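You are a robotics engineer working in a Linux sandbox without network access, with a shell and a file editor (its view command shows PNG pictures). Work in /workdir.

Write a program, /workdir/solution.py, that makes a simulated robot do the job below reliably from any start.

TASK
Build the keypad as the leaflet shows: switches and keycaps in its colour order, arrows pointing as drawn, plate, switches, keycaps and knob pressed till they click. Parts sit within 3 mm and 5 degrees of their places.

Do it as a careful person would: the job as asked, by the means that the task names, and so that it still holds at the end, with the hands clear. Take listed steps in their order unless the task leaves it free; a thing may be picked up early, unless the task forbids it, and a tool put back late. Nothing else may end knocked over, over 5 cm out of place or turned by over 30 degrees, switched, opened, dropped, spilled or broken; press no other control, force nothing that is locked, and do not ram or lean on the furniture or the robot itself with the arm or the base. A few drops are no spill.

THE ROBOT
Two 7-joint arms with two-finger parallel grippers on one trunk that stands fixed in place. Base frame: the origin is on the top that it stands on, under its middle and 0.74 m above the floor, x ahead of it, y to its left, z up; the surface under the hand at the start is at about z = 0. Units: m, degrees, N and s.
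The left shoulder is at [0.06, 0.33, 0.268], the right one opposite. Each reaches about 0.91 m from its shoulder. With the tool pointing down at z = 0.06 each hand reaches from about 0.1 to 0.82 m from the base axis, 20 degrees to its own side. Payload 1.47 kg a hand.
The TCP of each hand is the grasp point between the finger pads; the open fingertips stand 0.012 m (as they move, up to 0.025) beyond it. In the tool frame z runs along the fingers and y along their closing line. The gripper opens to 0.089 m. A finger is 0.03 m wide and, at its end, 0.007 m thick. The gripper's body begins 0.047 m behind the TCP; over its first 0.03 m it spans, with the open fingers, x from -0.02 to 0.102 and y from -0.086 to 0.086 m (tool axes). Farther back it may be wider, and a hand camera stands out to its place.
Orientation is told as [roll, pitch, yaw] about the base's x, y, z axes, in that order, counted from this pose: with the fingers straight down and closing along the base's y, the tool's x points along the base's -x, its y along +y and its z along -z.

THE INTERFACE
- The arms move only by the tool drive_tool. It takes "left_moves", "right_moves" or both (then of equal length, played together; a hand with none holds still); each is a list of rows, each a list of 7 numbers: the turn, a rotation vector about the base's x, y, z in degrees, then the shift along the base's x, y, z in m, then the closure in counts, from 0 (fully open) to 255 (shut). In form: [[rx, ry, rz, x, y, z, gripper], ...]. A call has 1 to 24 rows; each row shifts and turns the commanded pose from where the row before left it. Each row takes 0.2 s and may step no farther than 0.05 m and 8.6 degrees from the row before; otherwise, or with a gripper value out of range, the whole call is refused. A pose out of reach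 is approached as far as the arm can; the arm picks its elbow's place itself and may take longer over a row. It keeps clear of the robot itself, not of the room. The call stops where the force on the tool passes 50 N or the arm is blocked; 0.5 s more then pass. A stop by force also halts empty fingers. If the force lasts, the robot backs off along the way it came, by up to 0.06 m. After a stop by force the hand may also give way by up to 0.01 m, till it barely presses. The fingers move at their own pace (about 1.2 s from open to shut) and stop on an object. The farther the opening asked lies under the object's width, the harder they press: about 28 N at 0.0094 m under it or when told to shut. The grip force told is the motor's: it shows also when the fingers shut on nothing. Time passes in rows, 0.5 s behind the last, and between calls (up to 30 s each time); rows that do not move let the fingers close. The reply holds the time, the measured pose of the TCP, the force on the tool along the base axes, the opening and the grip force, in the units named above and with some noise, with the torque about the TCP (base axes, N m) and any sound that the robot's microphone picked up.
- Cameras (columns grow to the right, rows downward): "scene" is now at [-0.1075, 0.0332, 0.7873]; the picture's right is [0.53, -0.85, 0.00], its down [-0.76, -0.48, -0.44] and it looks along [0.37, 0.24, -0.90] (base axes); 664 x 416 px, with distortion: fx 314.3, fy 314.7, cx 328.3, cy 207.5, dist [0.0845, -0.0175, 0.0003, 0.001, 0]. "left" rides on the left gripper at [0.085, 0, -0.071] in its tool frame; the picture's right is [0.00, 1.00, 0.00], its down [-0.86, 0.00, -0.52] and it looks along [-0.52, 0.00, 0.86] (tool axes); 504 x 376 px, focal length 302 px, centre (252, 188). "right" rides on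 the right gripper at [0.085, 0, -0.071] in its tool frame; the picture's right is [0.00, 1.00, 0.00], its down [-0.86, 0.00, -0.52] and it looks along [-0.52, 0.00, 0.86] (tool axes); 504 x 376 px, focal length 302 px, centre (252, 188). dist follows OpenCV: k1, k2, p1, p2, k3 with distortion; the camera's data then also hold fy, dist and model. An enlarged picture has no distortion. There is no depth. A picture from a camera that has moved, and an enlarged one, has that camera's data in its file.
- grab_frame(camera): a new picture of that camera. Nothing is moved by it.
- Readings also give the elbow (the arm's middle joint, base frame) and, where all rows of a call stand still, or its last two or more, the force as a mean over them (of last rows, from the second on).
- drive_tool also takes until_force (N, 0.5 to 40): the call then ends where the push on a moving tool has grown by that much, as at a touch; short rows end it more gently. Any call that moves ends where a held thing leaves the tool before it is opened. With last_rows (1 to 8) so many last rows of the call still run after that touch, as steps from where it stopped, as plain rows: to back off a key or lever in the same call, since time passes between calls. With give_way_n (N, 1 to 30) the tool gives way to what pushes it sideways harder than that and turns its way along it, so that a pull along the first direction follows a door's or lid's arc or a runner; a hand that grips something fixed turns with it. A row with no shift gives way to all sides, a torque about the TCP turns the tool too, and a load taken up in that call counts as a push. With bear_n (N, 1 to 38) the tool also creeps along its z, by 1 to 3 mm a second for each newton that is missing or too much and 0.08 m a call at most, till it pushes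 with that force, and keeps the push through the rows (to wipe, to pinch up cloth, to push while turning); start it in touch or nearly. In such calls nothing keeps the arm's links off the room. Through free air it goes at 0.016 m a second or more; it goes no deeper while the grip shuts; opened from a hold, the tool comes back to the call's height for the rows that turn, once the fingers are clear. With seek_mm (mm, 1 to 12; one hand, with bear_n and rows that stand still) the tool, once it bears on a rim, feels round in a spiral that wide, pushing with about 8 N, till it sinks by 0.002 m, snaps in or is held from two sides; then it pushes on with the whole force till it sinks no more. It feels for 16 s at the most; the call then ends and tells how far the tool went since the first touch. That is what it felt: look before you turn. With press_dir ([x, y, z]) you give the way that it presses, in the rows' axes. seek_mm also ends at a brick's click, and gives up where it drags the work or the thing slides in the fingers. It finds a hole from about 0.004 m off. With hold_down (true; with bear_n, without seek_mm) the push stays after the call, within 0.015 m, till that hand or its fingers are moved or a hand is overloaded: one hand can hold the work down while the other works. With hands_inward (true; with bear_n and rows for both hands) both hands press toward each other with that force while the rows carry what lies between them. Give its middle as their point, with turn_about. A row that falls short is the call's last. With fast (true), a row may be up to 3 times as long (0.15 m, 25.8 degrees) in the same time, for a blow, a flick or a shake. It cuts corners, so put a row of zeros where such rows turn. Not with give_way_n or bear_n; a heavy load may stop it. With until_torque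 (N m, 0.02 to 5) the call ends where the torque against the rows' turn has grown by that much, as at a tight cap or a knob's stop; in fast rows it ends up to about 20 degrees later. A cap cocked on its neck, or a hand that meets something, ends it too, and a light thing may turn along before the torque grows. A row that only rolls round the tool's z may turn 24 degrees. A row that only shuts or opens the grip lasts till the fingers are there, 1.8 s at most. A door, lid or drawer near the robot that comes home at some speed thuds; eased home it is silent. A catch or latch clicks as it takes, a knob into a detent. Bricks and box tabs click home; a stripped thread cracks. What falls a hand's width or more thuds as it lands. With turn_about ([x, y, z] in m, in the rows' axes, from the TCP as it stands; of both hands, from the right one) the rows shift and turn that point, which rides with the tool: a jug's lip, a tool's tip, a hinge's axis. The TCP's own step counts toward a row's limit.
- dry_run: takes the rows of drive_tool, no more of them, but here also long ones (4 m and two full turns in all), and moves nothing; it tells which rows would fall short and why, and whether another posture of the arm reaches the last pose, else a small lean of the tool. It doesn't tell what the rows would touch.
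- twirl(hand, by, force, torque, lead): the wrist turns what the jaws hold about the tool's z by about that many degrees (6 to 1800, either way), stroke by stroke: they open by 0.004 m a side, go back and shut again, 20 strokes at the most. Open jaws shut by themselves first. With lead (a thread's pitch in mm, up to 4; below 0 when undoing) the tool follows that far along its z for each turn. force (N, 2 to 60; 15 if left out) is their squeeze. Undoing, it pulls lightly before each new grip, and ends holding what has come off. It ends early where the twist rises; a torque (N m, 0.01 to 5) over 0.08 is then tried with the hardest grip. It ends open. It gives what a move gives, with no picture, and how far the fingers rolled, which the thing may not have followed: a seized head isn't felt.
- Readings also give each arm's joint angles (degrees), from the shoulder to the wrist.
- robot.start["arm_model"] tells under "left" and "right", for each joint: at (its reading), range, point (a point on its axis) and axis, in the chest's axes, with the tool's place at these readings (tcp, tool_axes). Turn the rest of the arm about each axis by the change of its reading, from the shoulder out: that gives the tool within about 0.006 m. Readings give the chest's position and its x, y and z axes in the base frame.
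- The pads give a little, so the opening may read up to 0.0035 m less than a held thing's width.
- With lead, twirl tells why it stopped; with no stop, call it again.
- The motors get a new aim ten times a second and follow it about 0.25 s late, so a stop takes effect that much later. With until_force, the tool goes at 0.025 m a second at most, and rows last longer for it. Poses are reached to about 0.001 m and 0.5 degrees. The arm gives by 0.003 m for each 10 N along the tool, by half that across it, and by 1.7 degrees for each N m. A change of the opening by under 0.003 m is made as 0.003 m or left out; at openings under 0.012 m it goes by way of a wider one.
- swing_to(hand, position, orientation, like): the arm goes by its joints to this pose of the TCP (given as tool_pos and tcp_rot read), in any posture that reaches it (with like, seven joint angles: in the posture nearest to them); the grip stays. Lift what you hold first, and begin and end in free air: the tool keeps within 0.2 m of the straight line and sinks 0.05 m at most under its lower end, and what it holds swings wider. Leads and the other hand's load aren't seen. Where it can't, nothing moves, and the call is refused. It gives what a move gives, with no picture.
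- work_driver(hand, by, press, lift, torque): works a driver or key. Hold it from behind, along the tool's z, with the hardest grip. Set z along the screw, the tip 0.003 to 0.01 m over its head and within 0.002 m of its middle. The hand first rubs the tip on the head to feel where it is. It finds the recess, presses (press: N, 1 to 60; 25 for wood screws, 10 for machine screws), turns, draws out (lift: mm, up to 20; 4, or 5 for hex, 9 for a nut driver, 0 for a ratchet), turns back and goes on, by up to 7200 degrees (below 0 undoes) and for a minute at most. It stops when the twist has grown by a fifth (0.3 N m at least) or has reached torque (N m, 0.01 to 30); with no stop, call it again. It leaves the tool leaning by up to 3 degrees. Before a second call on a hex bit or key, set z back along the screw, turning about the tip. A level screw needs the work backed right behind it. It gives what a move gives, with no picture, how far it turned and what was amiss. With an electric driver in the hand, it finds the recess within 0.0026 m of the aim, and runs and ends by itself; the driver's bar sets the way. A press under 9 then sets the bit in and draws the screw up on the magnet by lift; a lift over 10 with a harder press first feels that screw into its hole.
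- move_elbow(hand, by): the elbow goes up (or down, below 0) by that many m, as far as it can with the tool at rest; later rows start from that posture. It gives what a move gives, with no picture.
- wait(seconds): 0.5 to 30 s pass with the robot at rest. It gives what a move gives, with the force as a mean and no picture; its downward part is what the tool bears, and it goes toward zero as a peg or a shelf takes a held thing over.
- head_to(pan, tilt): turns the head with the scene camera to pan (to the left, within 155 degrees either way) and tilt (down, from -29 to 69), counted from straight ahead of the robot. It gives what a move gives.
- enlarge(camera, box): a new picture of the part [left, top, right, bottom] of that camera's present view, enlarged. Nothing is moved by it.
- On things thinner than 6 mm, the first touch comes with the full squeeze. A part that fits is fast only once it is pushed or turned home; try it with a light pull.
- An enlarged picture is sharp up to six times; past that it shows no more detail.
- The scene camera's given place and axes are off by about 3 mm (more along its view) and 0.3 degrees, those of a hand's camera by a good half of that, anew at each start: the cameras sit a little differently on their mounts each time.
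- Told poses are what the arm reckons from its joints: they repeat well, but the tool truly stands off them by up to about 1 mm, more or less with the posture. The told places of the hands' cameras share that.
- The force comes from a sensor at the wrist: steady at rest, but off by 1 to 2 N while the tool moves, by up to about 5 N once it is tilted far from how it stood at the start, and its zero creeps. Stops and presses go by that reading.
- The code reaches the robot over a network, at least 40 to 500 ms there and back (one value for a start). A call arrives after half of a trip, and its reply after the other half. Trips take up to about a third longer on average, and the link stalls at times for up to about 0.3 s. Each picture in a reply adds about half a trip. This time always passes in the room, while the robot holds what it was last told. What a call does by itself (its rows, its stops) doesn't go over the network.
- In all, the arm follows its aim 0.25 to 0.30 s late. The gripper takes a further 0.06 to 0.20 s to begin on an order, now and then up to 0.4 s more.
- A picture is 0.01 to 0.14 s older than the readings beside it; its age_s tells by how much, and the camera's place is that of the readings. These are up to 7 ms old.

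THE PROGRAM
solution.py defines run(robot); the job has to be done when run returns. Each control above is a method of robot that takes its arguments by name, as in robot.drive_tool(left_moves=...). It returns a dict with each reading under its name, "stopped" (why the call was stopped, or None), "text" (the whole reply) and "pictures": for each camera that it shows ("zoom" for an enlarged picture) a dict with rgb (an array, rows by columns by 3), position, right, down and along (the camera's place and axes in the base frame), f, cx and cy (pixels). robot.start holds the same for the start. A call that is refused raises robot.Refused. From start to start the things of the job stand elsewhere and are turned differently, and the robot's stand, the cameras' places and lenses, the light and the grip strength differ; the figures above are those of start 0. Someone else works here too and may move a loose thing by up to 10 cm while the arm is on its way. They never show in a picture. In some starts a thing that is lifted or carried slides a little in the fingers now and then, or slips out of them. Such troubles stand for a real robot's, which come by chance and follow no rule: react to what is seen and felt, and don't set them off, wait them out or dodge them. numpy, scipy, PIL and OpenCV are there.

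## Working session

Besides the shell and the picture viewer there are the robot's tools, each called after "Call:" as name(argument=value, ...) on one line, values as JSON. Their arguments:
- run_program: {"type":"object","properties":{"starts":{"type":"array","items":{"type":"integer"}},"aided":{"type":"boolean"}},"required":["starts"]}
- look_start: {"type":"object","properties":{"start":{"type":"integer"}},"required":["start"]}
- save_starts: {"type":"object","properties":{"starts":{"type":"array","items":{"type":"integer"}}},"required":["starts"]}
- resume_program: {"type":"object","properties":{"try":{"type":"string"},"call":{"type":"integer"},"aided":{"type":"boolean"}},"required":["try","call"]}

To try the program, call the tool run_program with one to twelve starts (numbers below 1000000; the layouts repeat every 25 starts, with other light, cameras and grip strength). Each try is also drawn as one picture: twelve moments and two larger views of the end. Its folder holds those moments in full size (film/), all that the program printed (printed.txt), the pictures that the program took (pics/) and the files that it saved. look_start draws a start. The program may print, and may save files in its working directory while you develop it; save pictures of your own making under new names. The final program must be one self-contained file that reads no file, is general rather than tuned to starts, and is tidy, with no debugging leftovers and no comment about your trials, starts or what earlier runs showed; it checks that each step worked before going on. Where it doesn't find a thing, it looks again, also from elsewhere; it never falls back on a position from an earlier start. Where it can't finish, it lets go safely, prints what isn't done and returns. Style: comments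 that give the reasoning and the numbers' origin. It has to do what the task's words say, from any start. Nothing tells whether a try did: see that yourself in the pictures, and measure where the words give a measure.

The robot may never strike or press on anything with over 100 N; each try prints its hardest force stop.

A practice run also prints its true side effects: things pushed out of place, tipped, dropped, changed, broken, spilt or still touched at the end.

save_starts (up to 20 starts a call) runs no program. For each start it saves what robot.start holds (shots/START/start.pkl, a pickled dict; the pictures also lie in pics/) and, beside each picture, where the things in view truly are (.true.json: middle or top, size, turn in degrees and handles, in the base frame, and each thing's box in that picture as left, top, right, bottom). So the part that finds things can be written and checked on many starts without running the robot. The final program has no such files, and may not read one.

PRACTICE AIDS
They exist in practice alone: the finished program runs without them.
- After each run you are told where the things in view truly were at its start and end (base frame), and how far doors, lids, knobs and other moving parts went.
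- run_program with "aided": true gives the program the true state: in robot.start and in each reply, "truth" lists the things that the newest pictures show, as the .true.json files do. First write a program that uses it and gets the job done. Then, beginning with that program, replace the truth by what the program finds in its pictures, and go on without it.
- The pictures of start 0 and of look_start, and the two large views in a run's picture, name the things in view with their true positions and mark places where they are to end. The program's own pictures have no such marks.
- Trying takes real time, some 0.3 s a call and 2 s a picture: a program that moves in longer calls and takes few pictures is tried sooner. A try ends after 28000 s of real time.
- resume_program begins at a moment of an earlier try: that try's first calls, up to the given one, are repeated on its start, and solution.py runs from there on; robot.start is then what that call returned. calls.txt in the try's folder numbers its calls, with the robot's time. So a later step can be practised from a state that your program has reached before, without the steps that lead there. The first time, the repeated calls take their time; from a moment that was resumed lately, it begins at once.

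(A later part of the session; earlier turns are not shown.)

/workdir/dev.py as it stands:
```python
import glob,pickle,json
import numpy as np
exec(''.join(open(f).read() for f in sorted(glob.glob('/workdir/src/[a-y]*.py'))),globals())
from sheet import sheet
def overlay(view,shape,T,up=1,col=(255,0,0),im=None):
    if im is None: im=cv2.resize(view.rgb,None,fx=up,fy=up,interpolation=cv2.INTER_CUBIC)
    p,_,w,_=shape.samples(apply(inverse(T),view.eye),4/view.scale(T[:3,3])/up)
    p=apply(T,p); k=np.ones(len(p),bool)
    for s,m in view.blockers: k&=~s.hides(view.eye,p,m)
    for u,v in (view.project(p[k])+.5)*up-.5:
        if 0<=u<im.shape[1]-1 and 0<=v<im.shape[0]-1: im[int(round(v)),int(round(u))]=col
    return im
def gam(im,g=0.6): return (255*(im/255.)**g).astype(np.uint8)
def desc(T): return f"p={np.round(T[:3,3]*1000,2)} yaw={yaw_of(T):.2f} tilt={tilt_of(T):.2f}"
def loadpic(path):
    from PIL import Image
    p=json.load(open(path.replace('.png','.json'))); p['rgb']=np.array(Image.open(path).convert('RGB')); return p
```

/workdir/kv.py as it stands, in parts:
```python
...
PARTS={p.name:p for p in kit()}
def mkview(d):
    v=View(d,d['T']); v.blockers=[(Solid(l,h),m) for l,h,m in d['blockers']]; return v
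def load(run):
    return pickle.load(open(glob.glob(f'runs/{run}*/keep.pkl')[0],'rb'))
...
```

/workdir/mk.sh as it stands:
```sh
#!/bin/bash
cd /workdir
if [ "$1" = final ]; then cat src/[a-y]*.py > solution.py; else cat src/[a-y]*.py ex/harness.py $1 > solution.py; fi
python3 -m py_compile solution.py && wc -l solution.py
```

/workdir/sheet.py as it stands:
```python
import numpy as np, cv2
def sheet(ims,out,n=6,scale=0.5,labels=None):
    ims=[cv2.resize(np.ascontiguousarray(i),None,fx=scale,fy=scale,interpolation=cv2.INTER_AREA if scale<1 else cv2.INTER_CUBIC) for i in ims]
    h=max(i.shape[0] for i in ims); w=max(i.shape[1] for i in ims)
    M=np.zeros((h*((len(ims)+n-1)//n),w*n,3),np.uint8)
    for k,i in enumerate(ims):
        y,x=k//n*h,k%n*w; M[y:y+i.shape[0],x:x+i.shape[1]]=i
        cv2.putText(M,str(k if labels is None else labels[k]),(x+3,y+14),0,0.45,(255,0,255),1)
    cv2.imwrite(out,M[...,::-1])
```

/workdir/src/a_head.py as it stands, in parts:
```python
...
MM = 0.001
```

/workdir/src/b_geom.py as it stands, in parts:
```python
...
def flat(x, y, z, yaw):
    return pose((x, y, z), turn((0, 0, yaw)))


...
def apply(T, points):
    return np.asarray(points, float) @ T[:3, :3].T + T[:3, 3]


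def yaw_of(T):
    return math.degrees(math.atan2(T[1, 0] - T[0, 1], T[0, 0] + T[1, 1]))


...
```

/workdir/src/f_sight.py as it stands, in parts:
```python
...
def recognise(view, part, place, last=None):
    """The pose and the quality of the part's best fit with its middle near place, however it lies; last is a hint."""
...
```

```bash
cd /workdir && sed -n 1,330p src/h_job.py
```

```text
# ---------------------------------------------------------------------------
# The job
# ---------------------------------------------------------------------------

# Where the camera looks straight down from 0.4 m (x, y, yaw of the tool). The first three cover the work place.
LOOKOUTS = ((0.31, 0.37, -90), (0.31, 0.28, 90), (0.30, 0.03, 90))
MORE_LOOKOUTS = ((0.18, 0.10, 120), (0.25, -0.10, 0), (0.24, 0.50, -110), (0.40, 0.45, 180))
HOVER = 0.045  # clears every loose part, and what slips out of the fingers doesn't fall far
BACK = pose((0, 0, -HOVER))
ATTEMPTS = 14


class Setback(Exception):
    """A step didn't work out; the job goes on from what is then seen."""


class Builder:
    """Builds the keypad with the left hand. The case stands for the keypad, and its shape grows with each step."""

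    def __init__(self, robot):
        self.hand = Hand(robot, "left")
        self.parts = kit()
        self.keypad = self.parts[0]
        self.built = []
        self.oriented = False
        self.unheard = []  # a part for each press that gave no click
        self.held = None  # (part, grasp, the part's pose in the tool frame)
        self.hold = 0.0  # the opening at which it is held
        self.holders = np.zeros(GRID.shape[:2], np.float32)
        self.fixed = self.holders + 0.03
        self.gains = None

    # -- moving ---------------------------------------------------------------

    def lying(self):
        """The things that lie on the table, as far as they have been found."""
        held = self.held and self.held[0]
        return [part for part in self.parts if part.T is not None and part is not held and part not in self.built]

    def obstacles(self, *ignored):
        return Obstacles(self.fixed, [part for part in self.lying() if part not in ignored])

    def route(self, goal, then=()):
        """Poses that lead clear of everything to goal, from where the arm can go on to the poses in then."""
        hand, start, obstacles = self.hand, self.hand.aim, self.obstacles()
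        points = hand_points(hand.opening, max(hand.opening, 0.03))
        if self.held:
            points = np.vstack([points, apply(self.held[2], part_points(self.held[0]))])
        asked = 0
        for lift, radius in product((0, 0.05, 0.14), (None, 0.3, 0.23)):
            level = max(start[2, 3], goal[2, 3]) + lift
            ends = [raised(T, level - T[2, 3]) for T in (start, goal)] if lift else [start, goal]
            # At a middling radius the upright hand turns freely, clear of both its own base and the leaflet.
            vias = [flat(*hand.base, z, bearing) @ tool_pose(radius, 0, 0, twist)
                    for _, bearing, z, twist in hand.polar(np.array(ends))] if radius else []
            stops = [start, ends[0], *vias, ends[1], goal]
            poses = [T for A, B in zip(stops, stops[1:]) if A is not B for T in hand.arc(A, B)]
            between = np.array(poses[1:-1]).reshape(-1, 4, 4)
            if obstacles.clear(between, points, True).all() and hand.reaches(between[1:]).all():
                if hand.can_follow(poses + list(then)):
                    return poses
                asked += 1
                if asked == 3:
                    break
        return None

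    def follow(self, poses, **options):
        if not self.hand.move(*poses, **options):
            raise Setback("the arm was stopped on its way")

    def go(self, goals, then=lambda goal: ()):
        """Go to the first of the goals that can be reached."""
        for goal in goals:
            poses = self.route(goal, then(goal))
            if poses:
                self.follow(poses, step=0.04)
                return goal
        raise Setback("the arm finds no way")

    def straighten_arm(self):
        """Reset the arm's posture in free air if it has drifted far."""
        hand = self.hand
        if abs(hand.joints[2]) > 45 and not self.held:
            _, bearing, _, twist = hand.polar(hand.aim)
            self.go([flat(*hand.base, 0.17, bearing) @ tool_pose(0.25, 0, 0, np.clip(twist, 60, 300))])
            hand.upright_elbow()

    def viewpoints(self, point, distance, yaws, leans=(0,)):
        """Free tool poses from which the camera looks at the point."""
        poses = np.array([tool_pose(0, 0, 0, yaw, lean) for lean in leans for yaw in yaws])
        cameras = poses @ self.hand.mount
        poses[:, :3, 3] = point - distance * cameras[:, :3, 2] - cameras[:, :3, 3]
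        return poses[self.hand.reaches(poses) & self.obstacles().clear(poses, hand_points(0, FULL_OPENING), True)]

    # -- looking --------------------------------------------------------------

    def past_load(self, view, margin=1.5 * MM):
        """Note in a view what the held part hides."""
        if self.held:
            view.blockers += [(solid.moved(self.hand.T @ self.held[2]), margin) for solid in self.held[0].shape.solids]
        return view

    def survey(self, wanted):
        """Look over the table from above; if one of the wanted parts is still missing, look from more places."""
        hand, before = self.hand, self.keypad.T
        sought = [part for part in self.parts if part not in self.built and not (self.held and part is self.held[0])]
        stands, views = [], []
        for lookouts in (LOOKOUTS, MORE_LOOKOUTS):
            for x, y, yaw in lookouts:
                poses = self.viewpoints(np.array([x, y, 0]), 0.4, (yaw,), (31,))
                if not any(map(self.route, poses)):
                    continue
                stands.append(self.go(poses))
                if self.gains is None and hand.opening > 0.088:
                    hand.calibrate()
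                views.append(self.past_load(hand.picture()))
            if not views:
                raise Setback("the hand gets to no place to look from")
            overview = Overview(views)
            if self.gains is None:
                self.gains = overview.gains
                self.holders, self.fixed = fixed_heights(overview, [], hand.base)
            self.identify(sought, overview, stands)
            if not self.held:
                self.holders, self.fixed = fixed_heights(overview, self.lying(), hand.base)
            if all(part.T is not None for part in wanted):
                break
        # Only the plate's holes tell the keypad's ends apart from above.
        if len(self.built) < 2 and (before is None or not is_near(before, self.keypad.T, 8, 8)):
            self.oriented = False
        for part in wanted:
            if part.T is None:
                raise Setback(f"the {part.name} is nowhere to be seen")

    def identify(self, parts, overview, stands):
        """Go through the candidates of each part that isn't where it was, and enlarge them from where they are seen best."""
        # A part that fell may lie on the keypad, and then shows at another place in each view.
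        grounds = [self.holders, self.holders.copy()]
        if self.keypad.T is not None:
            stamp(grounds[1], Shape().add(case_shape(), np.eye(4)), self.keypad.T)
            grounds[1][grounds[1] > 0.01] = PLATE_TOP if len(self.built) > 1 else CASE_TOP * MM
        layers = [overview.layers(ground + 7 * MM) for ground in grounds]
        candidates = {}
        for part in parts:
            level = part is not self.keypad
            lists = [overview.candidates(part, colour, layers[level], 4 if part.small else 2)
                     for colour in ([part.colour] if part.small else [part.colour, "not table"])]
            places = [raised(T, grounds[level][cell_of(T[:3, 3])] + part.middle[2])
                      for T in chain(*zip_longest(*lists[::-1 if self.built else 1])) if T is not None]
            if part.T is None or not any(np.linalg.norm((apply(part.T, part.middle) - T[:3, 3])[:2]) < 0.008 and
                                         (part.small or abs(wrap(yaw_of(T) - yaw_of(part.T), 180)) < 8) for T in places):
                candidates[part] = places
        while candidates := {part: places for part, places in candidates.items() if places}:
            jobs = []
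            for part, places in candidates.items():
                outline = apply(places[0], rect(*(part.size[:2] / MM + 8), 0))
                sight = [view.colours(outline[None])[1].sum() - np.linalg.norm((view.eye - places[0][:3, 3])[:2])
                         for view in overview.views]
                jobs.append((np.argmax(sight), part, places.pop(0), outline))
            for index, part, place, outline in sorted(jobs, key=lambda job: -job[0]):
                if part.small and any(other.small and other is not part and not candidates.get(other) and
                                      np.linalg.norm((apply(other.T, other.middle) - place[:3, 3])[:2]) < 0.007 for other in self.lying()):
                    continue
                if not is_near(self.hand.aim, stands[index], 20, 5):
                    self.go([stands[index]])
                if self.examine(part, self.past_load(self.hand.look(outline, 1.1)), place, None, 3 * MM):
                    candidates[part] = []

    def examine(self, part, view, place, last, doubt):
        """Take the part's best fit near place as its pose, if shape and colour agree."""
        if part.small:
            place = pose(centred(view, part, self.gains, place[:3, 3]))
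            if not has_colour(view, part, self.gains, place @ pose(-part.middle)):
                return False
        return self.accept(part, view, *recognise(view, part, place, last), doubt)

    def accept(self, part, view, T, quality, doubt):
        """Check a fit, and rest it on what it lies on if its height is off by no more than doubt."""
        if quality < (0.6 if part.small else 0.68) or (part.small and not has_colour(view, part, self.gains, T)):
            return False
        if tilt_of(T) < (4 if part.small else 2) and T[2, 2] > 0:
            T = flat(*apply(T, part.middle), yaw_of(T)) @ pose(-part.middle)
        lowest = min(T[2, 3], apply(T, part.shape.corners())[:, 2].min())
        error = min((ground - lowest for ground in (0, HOLDER_TOP, PLATE_TOP)), key=abs)
        part.T = slid(view, part, T, (0, 0, 1), error) if abs(error) < doubt else T
        return True

    def refine(self, part):
        """Look closely at a part from where the hand is; False if it isn't about where it was."""
        view = self.past_load(self.hand.look(apply(part.T, part.shape.corners()), 2 if part.small else 1.15))
        if part is not self.keypad or tilt_of(part.T) > 0.1:
            return self.examine(part, view, flat(*apply(part.T, part.middle), yaw_of(part.T)), part.T, 1.7 * MM)
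        # The keypad stands level. Its row fits nearly as well one key further on, so that is tried as well.
        guesses = shifted(part.T, 2.5 * MM) + [part.T @ pose((x * MM, 0, 0)) for x in (-19, -6, 6, 19)]
        # Past the plate in the hand too little of it is seen to tell its yaw anew.
        yaw = 0.1 if self.held and self.held[0].kind == "plate" else 8
        return self.accept(part, view, *search(view, part.shape, guesses, (8, 8, 0.3, 0.1, 0.1, yaw)), 1.7 * MM)

    def relocate(self, part):
        if not self.refine(part):
            part.T = None
            raise Setback(f"the {part.name} has moved")

    def look_in_hand(self, view):
        """Measure how the held part sits between the fingers; False if it can't be made out."""
        part, grasp, inside = self.held
        tool, nominal = self.hand.T, inverse(grasp.tool)
        guesses = [tool @ pose((x * MM, 0, z * MM)) @ inside for x, z in ((0, 0), (-2, 0), (2, 0), (0, 2), (0, -2), (0, 4), (0, 6))]
        # The pads set the yaw of a small square part more exactly than the picture does.
        yaw = 0.05 if part.kind in ("switch", "cap") and abs(self.hand.opening - grasp.width) < 1.5 * MM else 4
        expected = tool @ inside @ flat(0, 0, 0, -yaw_of(grasp.tool @ inside) if yaw < 1 and grasp.fine else 0)
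        T, quality = search(view, part.shape, guesses, (3, 3, 2, 3, 3, yaw), expected)
        if quality < 0.55:
            return False
        # Unless it has clearly slid, the height at which it was gripped is known better than its distance is seen.
        sunk = (apply(inverse(tool) @ T, part.middle) - apply(nominal, part.middle))[2]
        if abs(sunk) < 2 * MM:
            T = slid(view, part, T, tool[:3, 2], -sunk)
        self.held = part, grasp, inverse(tool) @ T
        return True

    # -- taking and putting down ----------------------------------------------

    def seat(self, part, keypad=None):
        return (self.keypad.T if keypad is None else keypad) @ seat_of(part)

    def remaining(self):
        return [part for part in self.parts[1:] if part not in self.built]

    def usable(self, part, keypad, obstacles=None):
        """The fine grasps with which the hand can put the part into a keypad at that pose."""
        obstacles = obstacles or self.obstacles(part, self.keypad)
        goals = [(grasp, self.seat(part, keypad) @ grasp.tool) for grasp in fine_grasps(part)]
        return [grasp for grasp, goal in goals if self.hand.reaches(goal) and self.hand.polar(goal)[0] > 0.195
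                and obstacles.clear(goal, hand_points(grasp.width, grasp.opening), True)]

    def grasps(self, part, T, grasps, obstacles):
        """Of the grasps, those that have room with the part at T, best first, each with the part's pose in it."""
        hand, groups, found = self.hand, {}, []
        for grasp in grasps:
            groups.setdefault((grasp.width, grasp.opening, grasp.askew, grasp.fine), []).append(grasp)
        for key, group in groups.items():
            pairs = list(product(group, stances(part, T, group[0])))
            goals, points = np.array([U @ grasp.tool for grasp, U in pairs]), hand_points(*key[:2])
            free = np.flatnonzero(hand.reaches(goals) & (goals[:, 2, 2] < -0.69))
            free = free[obstacles.clear(goals[free], points[:48])]
            free = free[obstacles.clear(goals[free], points)]
            goals = goals[free]
            radius, _, _, twist = hand.polar(goals @ WRIST).T
            costs = 2.5 * ~obstacles.clear(goals, points, True) + np.clip(0.21 - radius, 0, 1) * 150
            costs += np.clip(np.abs(twist - 180) - 130, 0, 90) / 15
            # Of grasps that are equally good, the one that the hand is nearest to.
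            costs += np.abs(twist - hand.polar(hand.aim @ WRIST)[3]) / 200 + np.linalg.norm(goals[:, :2, 3] - hand.aim[:2, 3], axis=1) * 20
            found += [(cost + pairs[i][0].cost, *pairs[i]) for cost, i in zip(costs, free)]
        # One grasp for each attitude of the hand is enough: if the arm can't do it, it can't do the others.
        best = {}
        for _, grasp, U in sorted(found, key=lambda entry: entry[0]):
            best.setdefault(tuple(np.rint(1000 * (U @ grasp.tool)[:3, :2].ravel())), (grasp, U))
        return list(best.values())

    def choose(self, part, fine):
        """The best grasp that the arm can get to, with the part's pose in it and the way there; None if there is none."""
        obstacles = self.obstacles(part)
        for grasps in (lambda: fine, lambda: rough_grasps(part)):
            for grasp, T in self.grasps(part, part.T, grasps(), obstacles)[:10]:
                poses = self.route(T @ grasp.tool @ BACK, [T @ grasp.tool])
                if poses:
                    return grasp, T, poses
        return None

    def reach_for(self, part, fine):
        """Hover over the part with open fingers, after a close look; returns the grasp and the part's pose in it."""
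        hand = self.hand
        for looks in range(3):
            choice = self.choose(part, fine)
            if choice:
                grasp, T, poses = choice
                arrived = looks > 1 or (looks and is_near(hand.aim, poses[-1], 12, 10))
                hand.set_opening(grasp.opening)
                self.follow(poses, step=0.04)
                if arrived:
                    return grasp, T
                hand.grip(grasp.opening)
            elif looks:
                return None, None
            else:
                self.go(self.viewpoints(part.T[:3, 3], 0.2, range(0, 360, 30), (0, -20, 25))[:12])
            self.relocate(part)
            for other in self.neighbours(part, 0.025):
                if other.small and not looks:
                    self.refine(other)

    def neighbours(self, part, distance):
        """The things that lie beside a part, within that distance of it, nearest first."""
        outline = apply(part.T, part_points(part))[:, None, :2]
        gaps = {other: np.linalg.norm(outline - apply(other.T, part_points(other))[:, :2], axis=-1).min()
                for other in self.lying() if other is not part and (other.small or part.T[2, 3] < other.T[2, 3] + 0.015)}
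        return sorted((other for other in gaps if gaps[other] < distance), key=gaps.get)

    def take(self, part, fine=()):
        """Pick the part up, with one of the fine grasps if possible; False if the fingers have no room."""
        hand = self.hand
        grasp, T = self.reach_for(part, fine)
        if grasp is None:
            return False
        goal = T @ grasp.tool
        if hand.lower(goal, 4):
            short = hand.T[2, 3] - goal[2, 3]
            if short > 1.5 * MM:
                # Something unseen stands under one of the fingers.
                tips = apply(hand.T, hand_points(hand.opening, hand.opening)[:48])
                np.maximum.at(self.fixed, cell_of(tips), tips[:, 2].min())
                raise Setback(f"a finger met something beside the {part.name}")
            hand.rise(0.7 * MM)
        hand.grip(0)
        error = abs(hand.opening - grasp.width)
        if error > (9 * MM if part.small else 3.5 * MM):
            hand.grip(grasp.opening)
            raise Setback(f"the fingers missed the {part.name}")
        self.held, self.hold = (part, grasp, inverse(hand.T) @ T), hand.opening
        if error > 2 * MM:
            self.distrust_grasp()
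        self.follow([goal @ BACK])
        self.check_hold()
        return True

    def distrust_grasp(self):
        """From now on the held part is only good for being put down and taken anew."""
```

```bash
cd /workdir && sed -n 331,630p src/h_job.py; cat ex/harness.py; cat kv.py kv2.py lg.sh
```

```text
        part, grasp, inside = self.held
        self.held = part, grasp._replace(fine=False), inside

    def check_hold(self):
        if self.hand.opening < self.hold - 2 * MM:
            self.distrust_grasp()
            raise Setback(f"the {self.held[0].name} slips in the fingers")

    def let_go(self):
        part, grasp, inside = self.held
        part.T, self.held = self.hand.T @ inside, None
        self.hand.grip(self.hand.opening + 6 * MM)

    def free_places(self, part, yaw):
        """Level poses for the part on the bare table, those with much room and a short way there first."""
        taken = (self.obstacles(part).heights > 0) | (np.abs(GRID - (0.27, 0.14)) > (0.2, 0.25)).any(-1)
        room = ndimage.distance_transform_edt(~taken) * CELL
        spots = GRID[::6, ::6][room[::6, ::6] > part.size[1] / 2 + 0.008]
        radius = np.linalg.norm(spots - self.hand.base, axis=1)
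        cost = np.linalg.norm(spots - self.hand.T[:2, 3], axis=1) + 3 * np.clip(0.25 - radius, 0, 1)
        cost -= 6 * np.minimum(room[cell_of(spots)], 0.04 + part.size[0] / 4)
        outline = part_points(part)
        for spot in spots[np.argsort(cost)]:
            for change in sorted(range(-180, 180, 15), key=abs):
                T = flat(*spot, 0, yaw + change)
                if room[cell_of(apply(T, outline))].min() > 0.008:
                    yield T

    def put_aside(self):
        """Set the held part down on the table where it can be taken for building or, if it is the case, built on."""
        hand = self.hand
        self.check_hold()
        self.look_in_hand(hand.look(apply(hand.T @ self.held[2], self.held[0].shape.corners()), 1.5))
        part, grasp, inside = self.held
        obstacles, points = self.obstacles(), hand_points(hand.opening, hand.opening + 6 * MM)
        wanted = fine_grasps(part) if part is self.keypad or self.keypad.T is None else self.usable(part, self.keypad.T)
        # The tool leans so that the part is as upright as can be, and is lowered till the part or a finger touches.
        tool = tool_pose(0, 0, 0, 0, np.clip(math.degrees(math.atan2(inside[0, 2], -inside[2, 2])), *LEANS))
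        lowest = min(apply(tool @ inside, part.shape.corners())[:, 2].min(), apply(tool, points[:48])[:, 2].min())
        upright = (tool @ inside)[2, 2] > 0.7
        yaw = yaw_of(tool @ inside) if upright else 0
        tool = flat(0, 0, 0, -yaw) @ pose((*-apply(tool @ inside, part.middle)[:2], -lowest)) @ tool

        def serves(T):
            return self.workable(T) if part is self.keypad else self.grasps(part, T, wanted, obstacles)

        places = (T for T in self.free_places(part, yaw + yaw_of(hand.T @ pose(rotation=DOWN)))
                  if hand.reaches(T @ tool) and obstacles.clear(raised(T @ tool, 5 * MM), points, True) and serves(T))
        hover = self.go(islice((raised(T @ tool, HOVER) for T in places), 12), lambda hover: [raised(hover, -HOVER)])
        self.check_hold()
        self.follow([raised(hover, 0.012 - HOVER)])
        hand.lower(raised(hover, -HOVER - 3 * MM), 3)
        self.check_hold()
        self.let_go()
        if upright:
            part.T = flat(*apply(part.T, part.middle)[:2], 0, yaw_of(part.T))
        hand.move(hand.aim @ BACK)

    def shift(self, part):
        """Move a part to a better place; if its neighbours leave the fingers no room, move one of them first."""
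        for thing in [part] + self.neighbours(part, 0.04):
            if self.take(thing):
                return self.put_aside()
        raise Setback(f"the fingers can't get at the {part.name}")

    # -- building -------------------------------------------------------------

    def workable(self, T):
        """Whether the remaining parts can be built into a keypad at that pose."""
        obstacles = self.obstacles(self.keypad, *self.remaining()[:1])
        return tilt_of(T) < 2 and all(self.usable(part, T, obstacles) for part in self.remaining())

    def orient(self):
        """Turn the keypad's frame so that the orange label is on its -y side, as in the leaflet."""
        keypad, shares = self.keypad, {}
        label = np.stack(np.meshgrid(np.linspace(-50, -24, 14), [-25.2], np.linspace(4, 9, 3)), -1)[0] * MM
        for half_turn in (0, 180):
            T = keypad.T @ flat(0, 0, 0, half_turn)
            poses = self.viewpoints(T[:3, 3], 0.21, yaw_of(T) + np.array([90, 65, 115, 45, 135]), (0, 12))
            if any(map(self.route, poses)):
                self.go(poses)
                self.relocate(keypad)
                points = apply(keypad.T @ flat(0, 0, 0, half_turn), label)
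                rgb, _ = self.hand.look(points.reshape(-1, 3), 2).colours(points)
                shares[half_turn] = np.mean(likeness(rgb * self.gains / (rgb * self.gains).mean(-1, keepdims=True), "label"))
        if not shares:
            raise Setback("the case's label can't be seen")
        half_turn = max((0, 180), key=lambda angle: shares.get(angle, 0.35))
        keypad.T = keypad.T @ flat(0, 0, 0, half_turn)
        self.oriented = True

    def insert(self):
        """Lower the held part into its seat; if it meets the rim, feel round for the hole."""
        hand, keypad = self.hand, self.keypad
        part, grasp, _ = self.held
        kind, snaps = KINDS[part.kind], hand.snaps
        self.go([raised(self.seat(part) @ grasp.tool, HOVER)], lambda hover: [raised(hover, -HOVER)])
        self.check_hold()
        self.relocate(keypad)
        if not self.ready(part):
            raise Setback("the keypad has moved")
        above = (kind.entry - kind.seat + 7) * MM
        for _ in range(3):
            self.follow([raised(self.seat(part) @ inverse(self.held[2]), above)])
            self.check_hold()
            self.line_up()
            goal = self.seat(part) @ inverse(self.held[2])
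            self.follow([raised(goal, above - 4 * MM)])
            hand.move(raised(goal, -3 * MM), step=1.5 * MM, until_force=4)
            for seeks in range(3):
                self.check_hold()
                # Parts that have to be pressed stop 1 to 1.6 mm over their seats.
                if hand.snaps > snaps or hand.T[2, 3] - goal[2, 3] < min(2.4, (kind.entry - kind.seat) * 0.6) * MM:
                    return self.let_go()
                height = hand.T[2, 3]
                if seeks < 2:
                    hand.seek()
                if hand.T[2, 3] > height - 0.7 * MM and hand.snaps == snaps:
                    break
            self.follow([raised(hand.aim, goal[2, 3] + above - hand.aim[2, 3])], step=0.004)
        self.distrust_grasp()
        raise Setback(f"the {part.name} doesn't go into its seat")

    def line_up(self):
        """Measure the held part and the keypad below it in one picture, so that the camera's own errors cancel."""
        hand, keypad = self.hand, self.keypad
        part, grasp, inside = self.held
        around = apply(self.seat(part), rect(56, 56, 5) if part.small else rect(135, 55, 0))
        view = hand.look(np.vstack([around, apply(hand.T @ inside, part.shape.corners())]), 1.05)
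        limits = (3, 5) if part.small else (7, 8)
        if not self.look_in_hand(view) or not is_near(grasp.tool @ self.held[2], np.eye(4), *limits, part.kind == "knob"):
            self.distrust_grasp()
            raise Setback(f"the {part.name} has slid in the fingers")
        firm = (1.5, 1.5, 0.02, 0.02, 0.02, 0.5)
        T, quality = search(self.past_load(view, 0.7 * MM), keypad.shape, shifted(keypad.T, 2 * MM), firm)
        if quality > 0.6:
            keypad.T = T

    def nearest_grip(self, part):
        """Of the tool poses that put the part in, the one for which the hand has to turn least."""
        goals = [self.seat(part) @ grasp.tool for grasp in self.usable(part, self.keypad.T)]
        if not goals:
            raise Setback("the keypad has moved")
        return min(goals, key=lambda goal: round(np.linalg.norm(rotation_between(self.hand.aim, goal))))

    def press(self, part):
        """Push the part with the shut fingertips, a few newtons more at a time, till it clicks."""
        hand = self.hand
        yaw = yaw_of(inverse(self.seat(part)) @ self.nearest_grip(part) @ pose(rotation=DOWN))
        home = self.seat(part) @ gripping(KINDS[part.kind].fine[0][0], part.size[2] / MM, yaw, 0)
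        # The fingers shut above the part and, on the plate, above the encoder's shaft (33 mm).
        above = raised(home, 0.008 if part.small else 0.015)
        if np.linalg.norm(hand.aim[:2, 3] - home[:2, 3]) > 0.025 or not is_near(hand.aim, home, 150, 10):
            self.go([raised(home, HOVER)])
        self.follow([raised(hand.aim, above[2, 3] - hand.aim[2, 3])])
        hand.grip(0)
        self.follow([above])
        snaps, rest = hand.snaps, hand.force
        hand.move(raised(home, -2 * MM), step=1.5 * MM, until_force=4)
        for _ in range(24):
            push = hand.force - rest
            if hand.snaps > snaps or push[2] > 44:
                break
            # The arm gives 0.3 mm a newton, and pushes sideways as it bends: steer that away.
            row = np.r_[0, 0, 0, np.clip(0.12 * push[:2], -0.8, 0.8) * MM, -0.3 * min(5, 46 - push[2]) * MM]
            if not hand.drive([row, np.zeros(6), np.zeros(6)], loaded=True):
                break
        hand.move(raised(home, 2 * MM), step=0.004, loaded=True)

    def inspect(self, part):
        """Look at the keypad from above with the fingers open, and tell whether the part lies in its place."""
        hand, keypad = self.hand, self.keypad
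        others = [other for other in self.built if other is not part]
        hand.set_opening(0.06)
        self.go([raised(self.nearest_grip(part), 0.05)])
        hand.grip(0.06)
        self.relocate(keypad)
        seat = self.seat(part)
        view = hand.look(apply(seat, part.shape.corners()), 1.7 if part.small else 1.15)
        if part.small:
            view.blockers += [(solid.moved(keypad.T), -0.2 * MM) for solid in assembly(others).solids]
        # Held to the seat's height, a part that stands on the rim fits only well beside its place.
        T, quality = search(view, part.shape, shifted(seat, MM), (3, 3, 0.05, 0.1, 0.1, 3), seat)
        return (quality > 0.55 and is_near(T, seat, 2.2, 4, part.kind == "knob")
                and (not part.small or has_colour(view, part, self.gains, T)))

    def in_seat(self, part, millimetres, degrees):
        """Whether the part, as last seen, lies that near to its place in the keypad."""
        return part.T is not None and any(is_near(part.T @ flat(0, 0, 0, yaw), self.seat(part), millimetres, degrees, part.kind == "knob")
                                          for yaw in range(0, 360, part.symmetry))

    def add(self, part):
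        """From now on the part belongs to the keypad, and is never taken hold of again."""
        self.built.append(part)
        self.keypad.shape, self.keypad.symmetry = assembly(self.built), 360

    def ready(self, part):
        """Whether the part is in the hand in such a way that it can go straight into the keypad as that now stands."""
        held, grasp, _ = self.held
        return (held is part and grasp.fine and self.oriented and self.workable(self.keypad.T)
                and any(np.allclose(grasp.tool, other.tool) for other in self.usable(part, self.keypad.T)))

    def fetch(self, part):
        """Do the next thing toward having the part in the hand or in its seat; True if it is."""
        keypad = self.keypad
        if not self.held:
            if not self.workable(keypad.T):
                return self.shift(keypad)
            if not self.oriented:
                self.orient()
            if self.in_seat(part, 3, 6):
                return True
            if not self.take(part, self.usable(part, keypad.T)):
                return self.shift(part)
        return self.ready(part) or self.put_aside()

    def attempt(self, part):
        """Do what is next needed to get the part in; returns True once it is."""
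        hand, keypad = self.hand, self.keypad
        self.straighten_arm()
        missing = [thing for thing in (keypad, part) if thing.T is None]
        if missing:
            self.survey(missing)
        if part not in self.built:
            if not self.fetch(part):
                return False
            snaps = hand.snaps
            try:
                if self.held:
                    self.insert()
                if part.kind != "board" and hand.snaps == snaps:
                    self.press(part)
            finally:
                if hand.snaps > snaps and not self.held:
                    self.add(part)
        if not self.inspect(part):
            if part not in self.built:
                part.T = None
            raise Setback(f"the {part.name} isn't in its place")
        if part not in self.built:
            if part.kind != "board":
                self.unheard.append(part)
                if self.unheard.count(part) < 3:
                    raise Setback(f"the {part.name} doesn't click")
            self.add(part)
        return True

    def back_off(self):
        """Get clear after a setback, and feel whether the fingers still hold something."""
        hand = self.hand
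        if hand.T[2, 3] < 0.09:
            hand.move(hand.aim @ pose((0, 0, -min(HOVER, 0.1 - hand.T[2, 3]))))
        if self.held:
            hand.grip(0)
            self.hold = hand.opening
            if hand.opening < 2 * MM:
                self.held[0].T = self.held = None

    def empty_hand(self):
        """Put down whatever is still held: in a free place if there is a way, else straight down."""
        try:
            if self.held:
                self.put_aside()
        except Setback:
            if self.held:
                self.hand.lower(raised(self.hand.aim, -self.hand.aim[2, 3]), 3)
                self.let_go()

    def build(self):
        """Work through the leaflet's steps; returns what stopped the job, or None."""
        for part in self.parts[1:]:
            trouble = f"the {part.name} can't be got into the hand the right way"
            for _ in range(ATTEMPTS):
                try:
                    if self.attempt(part):
                        break
                except Setback as setback:
                    trouble = str(setback)
                    self.back_off()
            else:
                return trouble
        return None


def run(robot):
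    # The left hand reaches everything, so the right one is put out of its way, turning with its arm.
    right = Hand(robot, "right")
    right.rise(0.04)
    right.move(*right.arc(right.aim, tool_pose(0.3, -0.5, 0.34, right.polar(right.T)[3] - 35)), step=0.04)
    builder = Builder(robot)
    builder.hand.rise(0.03)
    trouble = builder.build()
    builder.empty_hand()
    builder.hand.move(builder.hand.aim @ pose((0, 0, -0.08)))
    if trouble:
        print(f"Stopped because {trouble}. Not built in:", ", ".join(part.name for part in builder.remaining()))


# ===== development harness =====
import pickle, time, traceback
_LOG = open('log.txt', 'w'); _KEEP = []; _S = dict(depth=0, n=0, truth={}, t=0, pics=0)
def P(*a): print(f"[{_S['n']:4d} {_S['t']:6.0f}]" + '  ' * _S['depth'], *a, file=_LOG, flush=True)
def desc(T): return 'None' if T is None else f"({T[0,3]/MM:.1f},{T[1,3]/MM:.1f},{T[2,3]/MM:.1f} y{yaw_of(T):.1f} t{math.degrees(math.acos(np.clip(T[2,2],-1,1))):.1f})"
def _d(x):
    if isinstance(x, Part): return x.name
    if isinstance(x, Grasp): return f"G(fine={x.fine} askew={x.askew} c={x.cost:.1f} {desc(x.tool)})"
    if isinstance(x, np.ndarray) and x.shape == (4, 4): return desc(x)
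    if isinstance(x, (list, tuple)): return f'[{len(x)}]'
    if isinstance(x, (View, Overview)) or callable(x): return ''
    if isinstance(x, float): return f'{x:.3f}'
    return str(x)[:40]
class _Robot:
    def __init__(s, r): s._r = r; s.start = r.start; s.Refused = r.Refused
    def __getattr__(s, name):
        def call(**k):
            try: r = getattr(s._r, name)(**k)
            except s._r.Refused as e: P('REFUSED', name, str(e)[:150]); raise
            _S['n'] += 1; _S['t'] = r.get('t', _S['t']); _S['pics'] += len(r.get('pictures') or {})
            for t in r.get('truth', []): _S['truth'][t['name']] = t
            if r.get('heard'): P('HEARD', r['heard'], r.get('left_wrist_force'))
            if r.get('stopped'): P('stopped:', r['stopped'][:70], r.get('left_tool_pos'), r.get('left_wrist_force'))
            for key in r:
                if 'out of reach' in key: P(name, key[:40], str(r[key])[:110])
            if name == 'move_elbow': P('elbow', r['left_joint angles'], r['left_tool_pos'])
            return r
        return call
def _wrap(cls, name, post=None):
    f = getattr(cls, name)
    def g(self, *a, **k):
        P(name, *map(_d, a)); _S['depth'] += 1
        try:
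            r = f(self, *a, **k)
            if post or r is not None: P('->', _d(r), post(self, *a) if post else '')
            return r
        except Setback as e:
            if not getattr(e, 'told', 0): P('SETBACK', e); e.told = 1
            raise
        finally: _S['depth'] -= 1
    setattr(cls, name, g)
for _n in 'survey take put_aside shift insert press attempt'.split(): _wrap(Builder, _n)
_wrap(Hand, 'upright_elbow', lambda s: s.joints)
_wrap(Builder, 'straighten_arm', lambda s: s.hand.joints)
_wrap(Builder, 'orient', lambda s: desc(s.keypad.T))
_accept = Builder.accept
def _acc(self, part, view, T, q, doubt):
    r = _accept(self, part, view, T, q, doubt)
    P('see', part.name, desc(T), f'q={q:.2f}', 'OK' if r else 'NO', desc(part.T) if r else '')
    _KEEP.append(dict(tag='see', name=part.name, view=_v(view), T=T, q=q, ok=r, n=_S['n'], built=len(self.built))); return r
Builder.accept = _acc
def _v(view): return dict(rgb=view.rgb, f=view.f, cx=view.centre[0] + .5, cy=view.centre[1] + .5, T=view.T, blockers=[(s.low, s.high, m) for s, m in view.blockers])
_search = search
def search(view, shape, guesses, firm, prior=None):
    r = _search(view, shape, guesses, firm, prior); _S['last'] = (view, *r); return r
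_lih = Builder.look_in_hand
def _lh(self, view):
    r = _lih(self, view); part, grasp, inside = self.held; e = row_between(np.eye(4), grasp.tool @ inside); free = grasp.tool @ inverse(self.hand.T) @ _S['last'][1]
    P('in hand', part.name, f"q={_S['last'][2]:.2f}", 'tool-nominal deg', np.round(e[:3], 1), 'mm', np.round(e[3:] / MM, 2), f'freez={free[2,3]/MM:.2f} op={self.hand.opening/MM:.1f}')
    _KEEP.append(dict(tag='held', name=part.name, view=_v(view), T=_S['last'][1], q=_S['last'][2], n=_S['n'], tool=self.hand.T, built=len(self.built), keypad=self.keypad.T)); return r
Builder.look_in_hand = _lh
_lu = Builder.line_up
def _lu2(self):
    a = self.keypad.T; _lu(self); e = row_between(np.eye(4), inverse(a) @ self.keypad.T); P('keypad moved', np.round(e[3:5] / MM, 2), round(e[2], 2))
Builder.line_up = _lu2
_ch = Builder.check_hold
def _ch2(self):
    part, g, inside = self.held
    if self.keypad.T is not None and part is not self.keypad:
        e = inverse(self.seat(part)) @ self.hand.T @ inside
        if np.linalg.norm(e[:3, 3]) < .03: P('part in seat frame', desc(e), np.round(self.hand.force, 1))
    _ch(self)
Builder.check_hold = _ch2
_is = Builder.inspect
def _is2(self, part):
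    r = _is(self, part); v, T, q = _S['last']; P('seated', r, part.name, desc(inverse(self.seat(part)) @ T), f'q={q:.2f}')
    _KEEP.append(dict(tag='seated', name=part.name, view=_v(v), T=T, q=q, n=_S['n'], keypad=self.keypad.T, built=len(self.built))); return r
Builder.inspect = _is2
_rf = Builder.reach_for
def _rf2(self, part, fine):
    g, T = _rf(self, part, fine); P('grasp', _d(g), 'world', desc(T @ g.tool) if g else '', 'j', self.hand.joints); return g, T
Builder.reach_for = _rf2
_gr = Hand.grip
def _gr2(self, o):
    _gr(self, o)
    if o == 0 and self.opening > .001: P(f'gripped {self.opening/MM:.1f}')
Hand.grip = _gr2
_wrap(Hand, 'seek')
_run = run
def run(robot):
    t0 = time.time()
    try: _run(_Robot(robot))
    except Exception: P(traceback.format_exc()); raise
    finally:
        P('END real', round(time.time() - t0), 'pics', _S['pics']); pickle.dump(_KEEP, open('keep.pkl', 'wb'))
ATTEMPTS = 9
"""kv.py run out tag [names...] : contact sheet of kept views with overlays"""
from dev import *
import sys
PARTS={p.name:p for p in kit()}
def mkview(d):
    v=View(d,d['T']); v.blockers=[(Solid(l,h),m) for l,h,m in d['blockers']]; return v
def load(run):
    return pickle.load(open(glob.glob(f'runs/{run}*/keep.pkl')[0],'rb'))
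if __name__=='__main__':
    K=load(sys.argv[1]); tag=sys.argv[2]; sel=sys.argv[3:]
    ims=[]
    for k in K:
        if (tag=='all' or k['tag']==tag) and (not sel or any(s in k['name'] or s==str(k['n']) for s in sel)):
            v=mkview(k['view']); im=gam(overlay(v,PARTS[k['name']].shape,k['T']),0.8)
            im=cv2.resize(im,(420,313),interpolation=cv2.INTER_AREA)
            cv2.putText(im,f"{k['n']} {k['name']} {k['q']:.2f}",(3,14),0,0.5,(255,255,0),1); ims.append(im)
    ims=ims[:12]
    while len(ims)%3: ims.append(ims[0]*0)
    cv2.imwrite('v.png',np.vstack([np.hstack(ims[i:i+3]) for i in range(0,len(ims),3)])[...,::-1])
"""kv2.py run:n[:r] ... : contact sheet of kept views (r = raw)"""
from kv import *
ims=[];lab=[]
for a in sys.argv[1:]:
    run,n,*raw=a.split(':')
    k=[k for k in load(run) if k['n']==int(n)][-1]
    v=mkview(k['view']); ims.append(gam(v.rgb if raw else overlay(v,PARTS[k['name']].shape,k['T']),0.8)); lab.append(f"{run[-1]}:{n} {k['name']} {k['q']:.2f}")
sheet(ims,'v.png',3,0.8,lab)
#!/bin/bash
# compact view of a run's log: lg.sh folder [from call] [to call]
awk -v f=${2:-0} -v t=${3:-99999} '{n=substr($0,2,4)+0; if (n>=f && n<=t) print}' runs/$1*/log.txt | grep -v -e straighten -e "None \[" -e "by as muc" -e "-> True" -e "dry_run" -e "attempt" -e upright_elbow | sed -e 's/  */ /g' -e 's/tool-nominal //' -e 's/^\[ *\([0-9]*\) *[0-9]*\]/\1/' -e 's/ OK (.*/ OK/' -e 's/part in seat frame/psf/' | cut -c1-165
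```

```bash
cd /workdir && ./mk.sh && cat > t11.py <<'E'
from kv import *
import time
for run,n in (('030_start0',485),('030_start3',142),('030_start3',213)):
    ks=[k for k in load(run) if k['n']==n]
    k=ks[-1]; v=mkview(k['view']); p=PARTS[k['name']]
    t=time.time()
    T,q=recognise(v,p,flat(*apply(k['T'],p.middle),yaw_of(k['T'])))
    print(run,n,k['name'],round(k['q'],2),'->',round(q,2),np.round(T[:3,3]/MM,1),round(yaw_of(T),1),round(math.degrees(math.acos(T[2,2])),1),round(time.time()-t,1))
E
python3 t11.py; cat dev.py | head -40
```

```text
1683 solution.py
030_start0 485 orange keycap 0.58 -> 0.89 [387.9 308.7  14.3] -148.4 176.5 1.1
030_start3 142 green keycap 0.5 -> 0.84 [390.2 397.9   3.6] 15.1 21.1 0.4
030_start3 213 case 0.39 -> 0.4 [267.3 229.4  -1.3] -77.0 1.2 0.4
import glob,pickle,json
import numpy as np
exec(''.join(open(f).read() for f in sorted(glob.glob('/workdir/src/[a-y]*.py'))),globals())
from sheet import sheet
def overlay(view,shape,T,up=1,col=(255,0,0),im=None):
    if im is None: im=cv2.resize(view.rgb,None,fx=up,fy=up,interpolation=cv2.INTER_CUBIC)
    p,_,w,_=shape.samples(apply(inverse(T),view.eye),4/view.scale(T[:3,3])/up)
    p=apply(T,p); k=np.ones(len(p),bool)
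    for s,m in view.blockers: k&=~s.hides(view.eye,p,m)
    for u,v in (view.project(p[k])+.5)*up-.5:
        if 0<=u<im.shape[1]-1 and 0<=v<im.shape[0]-1: im[int(round(v)),int(round(u))]=col
    return im
def gam(im,g=0.6): return (255*(im/255.)**g).astype(np.uint8)
def desc(T): return f"p={np.round(T[:3,3]*1000,2)} yaw={yaw_of(T):.2f} tilt={tilt_of(T):.2f}"
def loadpic(path):
    from PIL import Image
    p=json.load(open(path.replace('.png','.json'))); p['rgb']=np.array(Image.open(path).convert('RGB')); return p
```

Call:
run_program(starts=[0,1,2,3])

```text
start 0: the program ran to its end; ended at 229 s after 211 calls; force stops 0; side effects: none; picture: runs/033_start0/film.png
truly, at the start (base frame, m): keypad case middle [0.371, 0.168, 0.01], turned 180.0 degrees; keypad board middle [0.193, 0.045, 0.019], turned 38.0 degrees; switch plate middle [0.315, 0.027, 0.017], turned -92.0 degrees; red key switch middle [0.225, 0.275, 0.008], turned 83.0 degrees; blue key switch middle [0.149, 0.145, 0.008], turned 142.0 degrees; brown key switch middle [0.181, 0.222, 0.008], turned 28.0 degrees; yellow key switch middle [0.252, 0.2, 0.008], turned -101.0 degrees; green keycap middle [0.305, 0.419, 0.012], turned -76.0 degrees; orange keycap middle [0.29, 0.528, 0.006], turned 170.0 degrees; purple keycap middle [0.049, 0.205, 0.006], turned 142.0 degrees; teal keycap middle [0.253, 0.156, 0.006], turned -74.0 degrees; volume knob middle [0.36, 0.294, 0.008], turned -83.0 degrees; plate holder middle [0.315, 0.027, 0.007], turned -92.0 degrees; leaflet middle [0.555, 0.22, 0.133], turned -89.0 degrees; switch holder middle [0.244, 0.406, 0.003], turned -82.0 degrees; scrap tray middle [0.31, -0.14, 0.013], turned -90.0 degrees
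truly, at the end (base frame, m): keypad case middle [0.371, 0.168, 0.01], turned -180.0 degrees; keypad board middle [0.37, 0.168, 0.022], turned 180.0 degrees; switch plate middle [0.371, 0.168, 0.019], turned -180.0 degrees; red key switch middle [0.416, 0.168, 0.024], turned 0.0 degrees; blue key switch middle [0.149, 0.145, 0.008], turned 142.0 degrees; brown key switch middle [0.181, 0.222, 0.008], turned 28.0 degrees; yellow key switch middle [0.252, 0.2, 0.008], turned -101.0 degrees; green keycap middle [0.305, 0.419, 0.012], turned -76.0 degrees; orange keycap middle [0.29, 0.528, 0.006], turned 170.0 degrees; purple keycap middle [0.049, 0.205, 0.006], turned 142.0 degrees; teal keycap middle [0.253, 0.156, 0.006], turned -74.0 degrees; volume knob middle [0.36, 0.294, 0.008], turned -83.0 degrees; leaflet middle [0.555, 0.22, 0.133], turned -89.0 degrees; plate holder middle [0.315, 0.027, 0.007], turned -92.0 degrees; clear dome middle [0.345, -0.453, 0.026], turned -90.0 degrees; switch holder middle [0.244, 0.406, 0.003], turned -82.0 degrees
Stopped because the red switch isn't in its place. Not built in: blue switch, brown switch, yellow switch, green keycap, orange keycap, purple keycap, teal keycap, knob

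start 1: the program ran to its end; ended at 201 s after 171 calls; force stops 0; side effects: none; picture: runs/033_start1/film.png
truly, at the start (base frame, m): keypad case middle [0.269, 0.158, 0.01], turned 30.0 degrees; keypad board middle [0.174, -0.058, 0.015], turned -38.0 degrees; switch plate middle [0.3, 0.001, 0.017], turned -86.0 degrees; blue key switch middle [0.369, 0.322, 0.014], turned 151.0 degrees; yellow key switch middle [0.366, 0.147, 0.008], turned 79.0 degrees; orange keycap middle [0.443, 0.032, 0.006], turned -84.0 degrees; purple keycap middle [0.374, 0.415, 0.006], turned 151.0 degrees; teal keycap middle [0.417, 0.152, 0.006], turned -161.0 degrees; volume knob middle [0.157, 0.169, 0.008], turned 171.0 degrees; plate holder middle [0.3, 0.001, 0.007], turned -86.0 degrees; leaflet middle [0.599, 0.17, 0.133], turned -90.0 degrees; switch holder middle [0.327, 0.301, 0.003], turned -93.0 degrees; scrap tray middle [0.36, -0.19, 0.013], turned -90.0 degrees; phone case pack middle [0.798, -0.034, 0.248], turned -90.0 degrees; new lens middle [0.25, -0.23, 0.012], turned -90.0 degrees
truly, at the end (base frame, m): keypad case middle [0.269, 0.16, 0.01], turned 30.0 degrees; keypad board middle [0.27, 0.16, 0.022], turned 30.0 degrees; switch plate middle [0.269, 0.16, 0.019], turned 30.0 degrees; red key switch middle [0.23, 0.138, 0.024], turned -60.0 degrees; yellow key switch middle [0.366, 0.147, 0.008], turned 79.0 degrees; green keycap middle [0.274, 0.427, 0.006], turned 119.0 degrees; orange keycap middle [0.443, 0.032, 0.006], turned -84.0 degrees; purple keycap middle [0.374, 0.415, 0.006], turned 151.0 degrees; teal keycap middle [0.417, 0.152, 0.006], turned -161.0 degrees; volume knob middle [0.157, 0.169, 0.008],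 turned 171.0 degrees; plate holder middle [0.3, 0.001, 0.007], turned -86.0 degrees; switch holder middle [0.327, 0.301, 0.003], turned -93.0 degrees; clear dome middle [0.395, -0.503, 0.026], turned -90.0 degrees; camera parts holder middle [0.33, -0.545, 0.003], turned -90.0 degrees; leaflet middle [0.599, 0.17, 0.133], turned -90.0 degrees; scrap tray middle [0.36, -0.19, 0.013], turned -90.0 degrees
Stopped because the red switch isn't in its place. Not built in: blue switch, brown switch, yellow switch, green keycap, orange keycap, purple keycap, teal keycap, knob

start 2: the program ran to its end; ended at 278 s after 211 calls; force stops 0; side effects: none; picture: runs/033_start2/film.png
truly, at the start (base frame, m): keypad case middle [0.203, 0.164, 0.01], turned 5.0 degrees; keypad board middle [0.112, -0.052, 0.017], turned -121.0 degrees; switch plate middle [0.217, 0.027, 0.017], turned -96.0 degrees; red key switch middle [0.372, 0.222, 0.008], turned 153.0 degrees; blue key switch middle [0.325, 0.253, 0.008], turned -65.0 degrees; brown key switch middle [0.345, 0.421, 0.014], turned 9.0 degrees; green keycap middle [0.332, 0.33, 0.012], turned 116.0 degrees; orange keycap middle [0.058, 0.13, 0.006], turned 57.0 degrees; purple keycap middle [0.306, 0.149, 0.006], turned 79.0 degrees; teal keycap middle [0.277, 0.472, 0.006], turned 95.0 degrees; volume knob middle [0.107, 0.203, 0.008], turned -78.0 degrees; phone case pack middle [0.698, -0.034, 0.248], turned -90.0 degrees; leaflet middle [0.499, 0.188, 0.133], turned -90.0 degrees; earphone pack middle [0.687, -0.187, 0.248], turned -90.0 degrees; switch holder middle [0.248, 0.359, 0.003], turned -88.0 degrees; plate holder middle [0.217, 0.027, 0.007], turned -96.0 degrees
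truly, at the end (base frame, m): keypad case middle [0.202, 0.163, 0.01], turned 5.0 degrees; keypad board middle [0.202, 0.163, 0.022], turned 5.0 degrees; switch plate middle [0.202, 0.163, 0.019], turned 5.0 degrees; red key switch middle [0.157, 0.159, 0.024], turned -85.0 degrees; blue key switch middle [0.325, 0.253, 0.008], turned -65.0 degrees; yellow key switch middle [0.259, 0.396, 0.014], turned -66.0 degrees; orange keycap middle [0.058, 0.13, 0.006], turned 57.0 degrees; purple keycap middle [0.306, 0.149, 0.006], turned 79.0 degrees; teal keycap middle [0.277, 0.472, 0.006], turned 95.0 degrees; volume knob middle [0.107, 0.203, 0.008], turned -78.0 degrees; plate holder middle [0.217, 0.027, 0.007], turned -96.0 degrees; switch holder middle [0.248, 0.359, 0.003], turned -88.0 degrees; clear dome middle [0.295, -0.503, 0.026], turned -90.0 degrees; leaflet middle [0.499, -0.4, 0.133], turned -90.0 degrees; leaflet middle [0.499, 0.188, 0.133], turned -90.0 degrees; camera parts holder middle [0.23, -0.545, 0.003], turned -90.0 degrees
Stopped because the red switch isn't in its place. Not built in: blue switch, brown switch, yellow switch, green keycap, orange keycap, purple keycap, teal keycap, knob

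start 3: the program ran to its end; ended at 237 s after 197 calls; force stops 0; side effects: none; picture: runs/033_start3/film.png
truly, at the start (base frame, m): keypad case middle [0.268, 0.229, 0.01], turned -77.0 degrees; keypad board middle [0.38, 0.143, 0.014], turned 23.0 degrees; switch plate middle [0.27, 0.04, 0.017], turned -90.0 degrees; red key switch middle [0.168, 0.212, 0.008], turned -166.0 degrees; blue key switch middle [0.375, 0.363, 0.014], turned 176.0 degrees; brown key switch middle [0.073, 0.248, 0.008], turned 38.0 degrees; yellow key switch middle [0.119, 0.184, 0.008], turned 141.0 degrees; green keycap middle [0.394, 0.4, 0.008], turned 15.0 degrees; orange keycap middle [0.401, 0.282, 0.006], turned 88.0 degrees; volume knob middle [0.151, 0.258, 0.008], turned -22.0 degrees; phone case pack middle [0.748, 0.016, 0.248], turned -90.0 degrees; leaflet middle [0.551, 0.23, 0.133], turned -91.0 degrees; earphone pack middle [0.738, -0.137, 0.248], turned -90.0 degrees; switch holder middle [0.272, 0.384, 0.003], turned -91.0 degrees; plate holder middle [0.27, 0.04, 0.007], turned -90.0 degrees; scrap tray middle [0.31, -0.14, 0.013], turned -90.0 degrees
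truly, at the end (base frame, m): keypad case middle [0.264, 0.229, 0.01], turned -77.0 degrees; keypad board middle [0.264, 0.229, 0.022], turned -77.0 degrees; switch plate middle [0.264, 0.229, 0.019], turned -77.0 degrees; red key switch middle [0.254, 0.272, 0.024], turned -167.0 degrees; brown key switch middle [0.073, 0.248, 0.008], turned 38.0 degrees; yellow key switch middle [0.119, 0.184, 0.008], turned 141.0 degrees; orange keycap middle [0.401, 0.282, 0.006], turned 88.0 degrees; purple keycap middle [0.29, 0.517, 0.006], turned 5.0 degrees; volume knob middle [0.151, 0.258, 0.008], turned -22.0 degrees; switch holder middle [0.272, 0.384, 0.003], turned -91.0 degrees; plate holder middle [0.27, 0.04, 0.007], turned -90.0 degrees; leaflet middle [0.551, 0.23, 0.133], turned -91.0 degrees; clear dome middle [0.345, -0.453, 0.026], turned -90.0 degrees; camera parts holder middle [0.28, -0.495, 0.003], turned -90.0 degrees; leaflet middle [0.549, -0.35, 0.133], turned -90.0 degrees; scrap tray middle [0.31, -0.14, 0.013], turned -90.0 degrees
Stopped because the red switch isn't in its place. Not built in: blue switch, brown switch, yellow switch, green keycap, orange keycap, purple keycap, teal keycap, knob
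```

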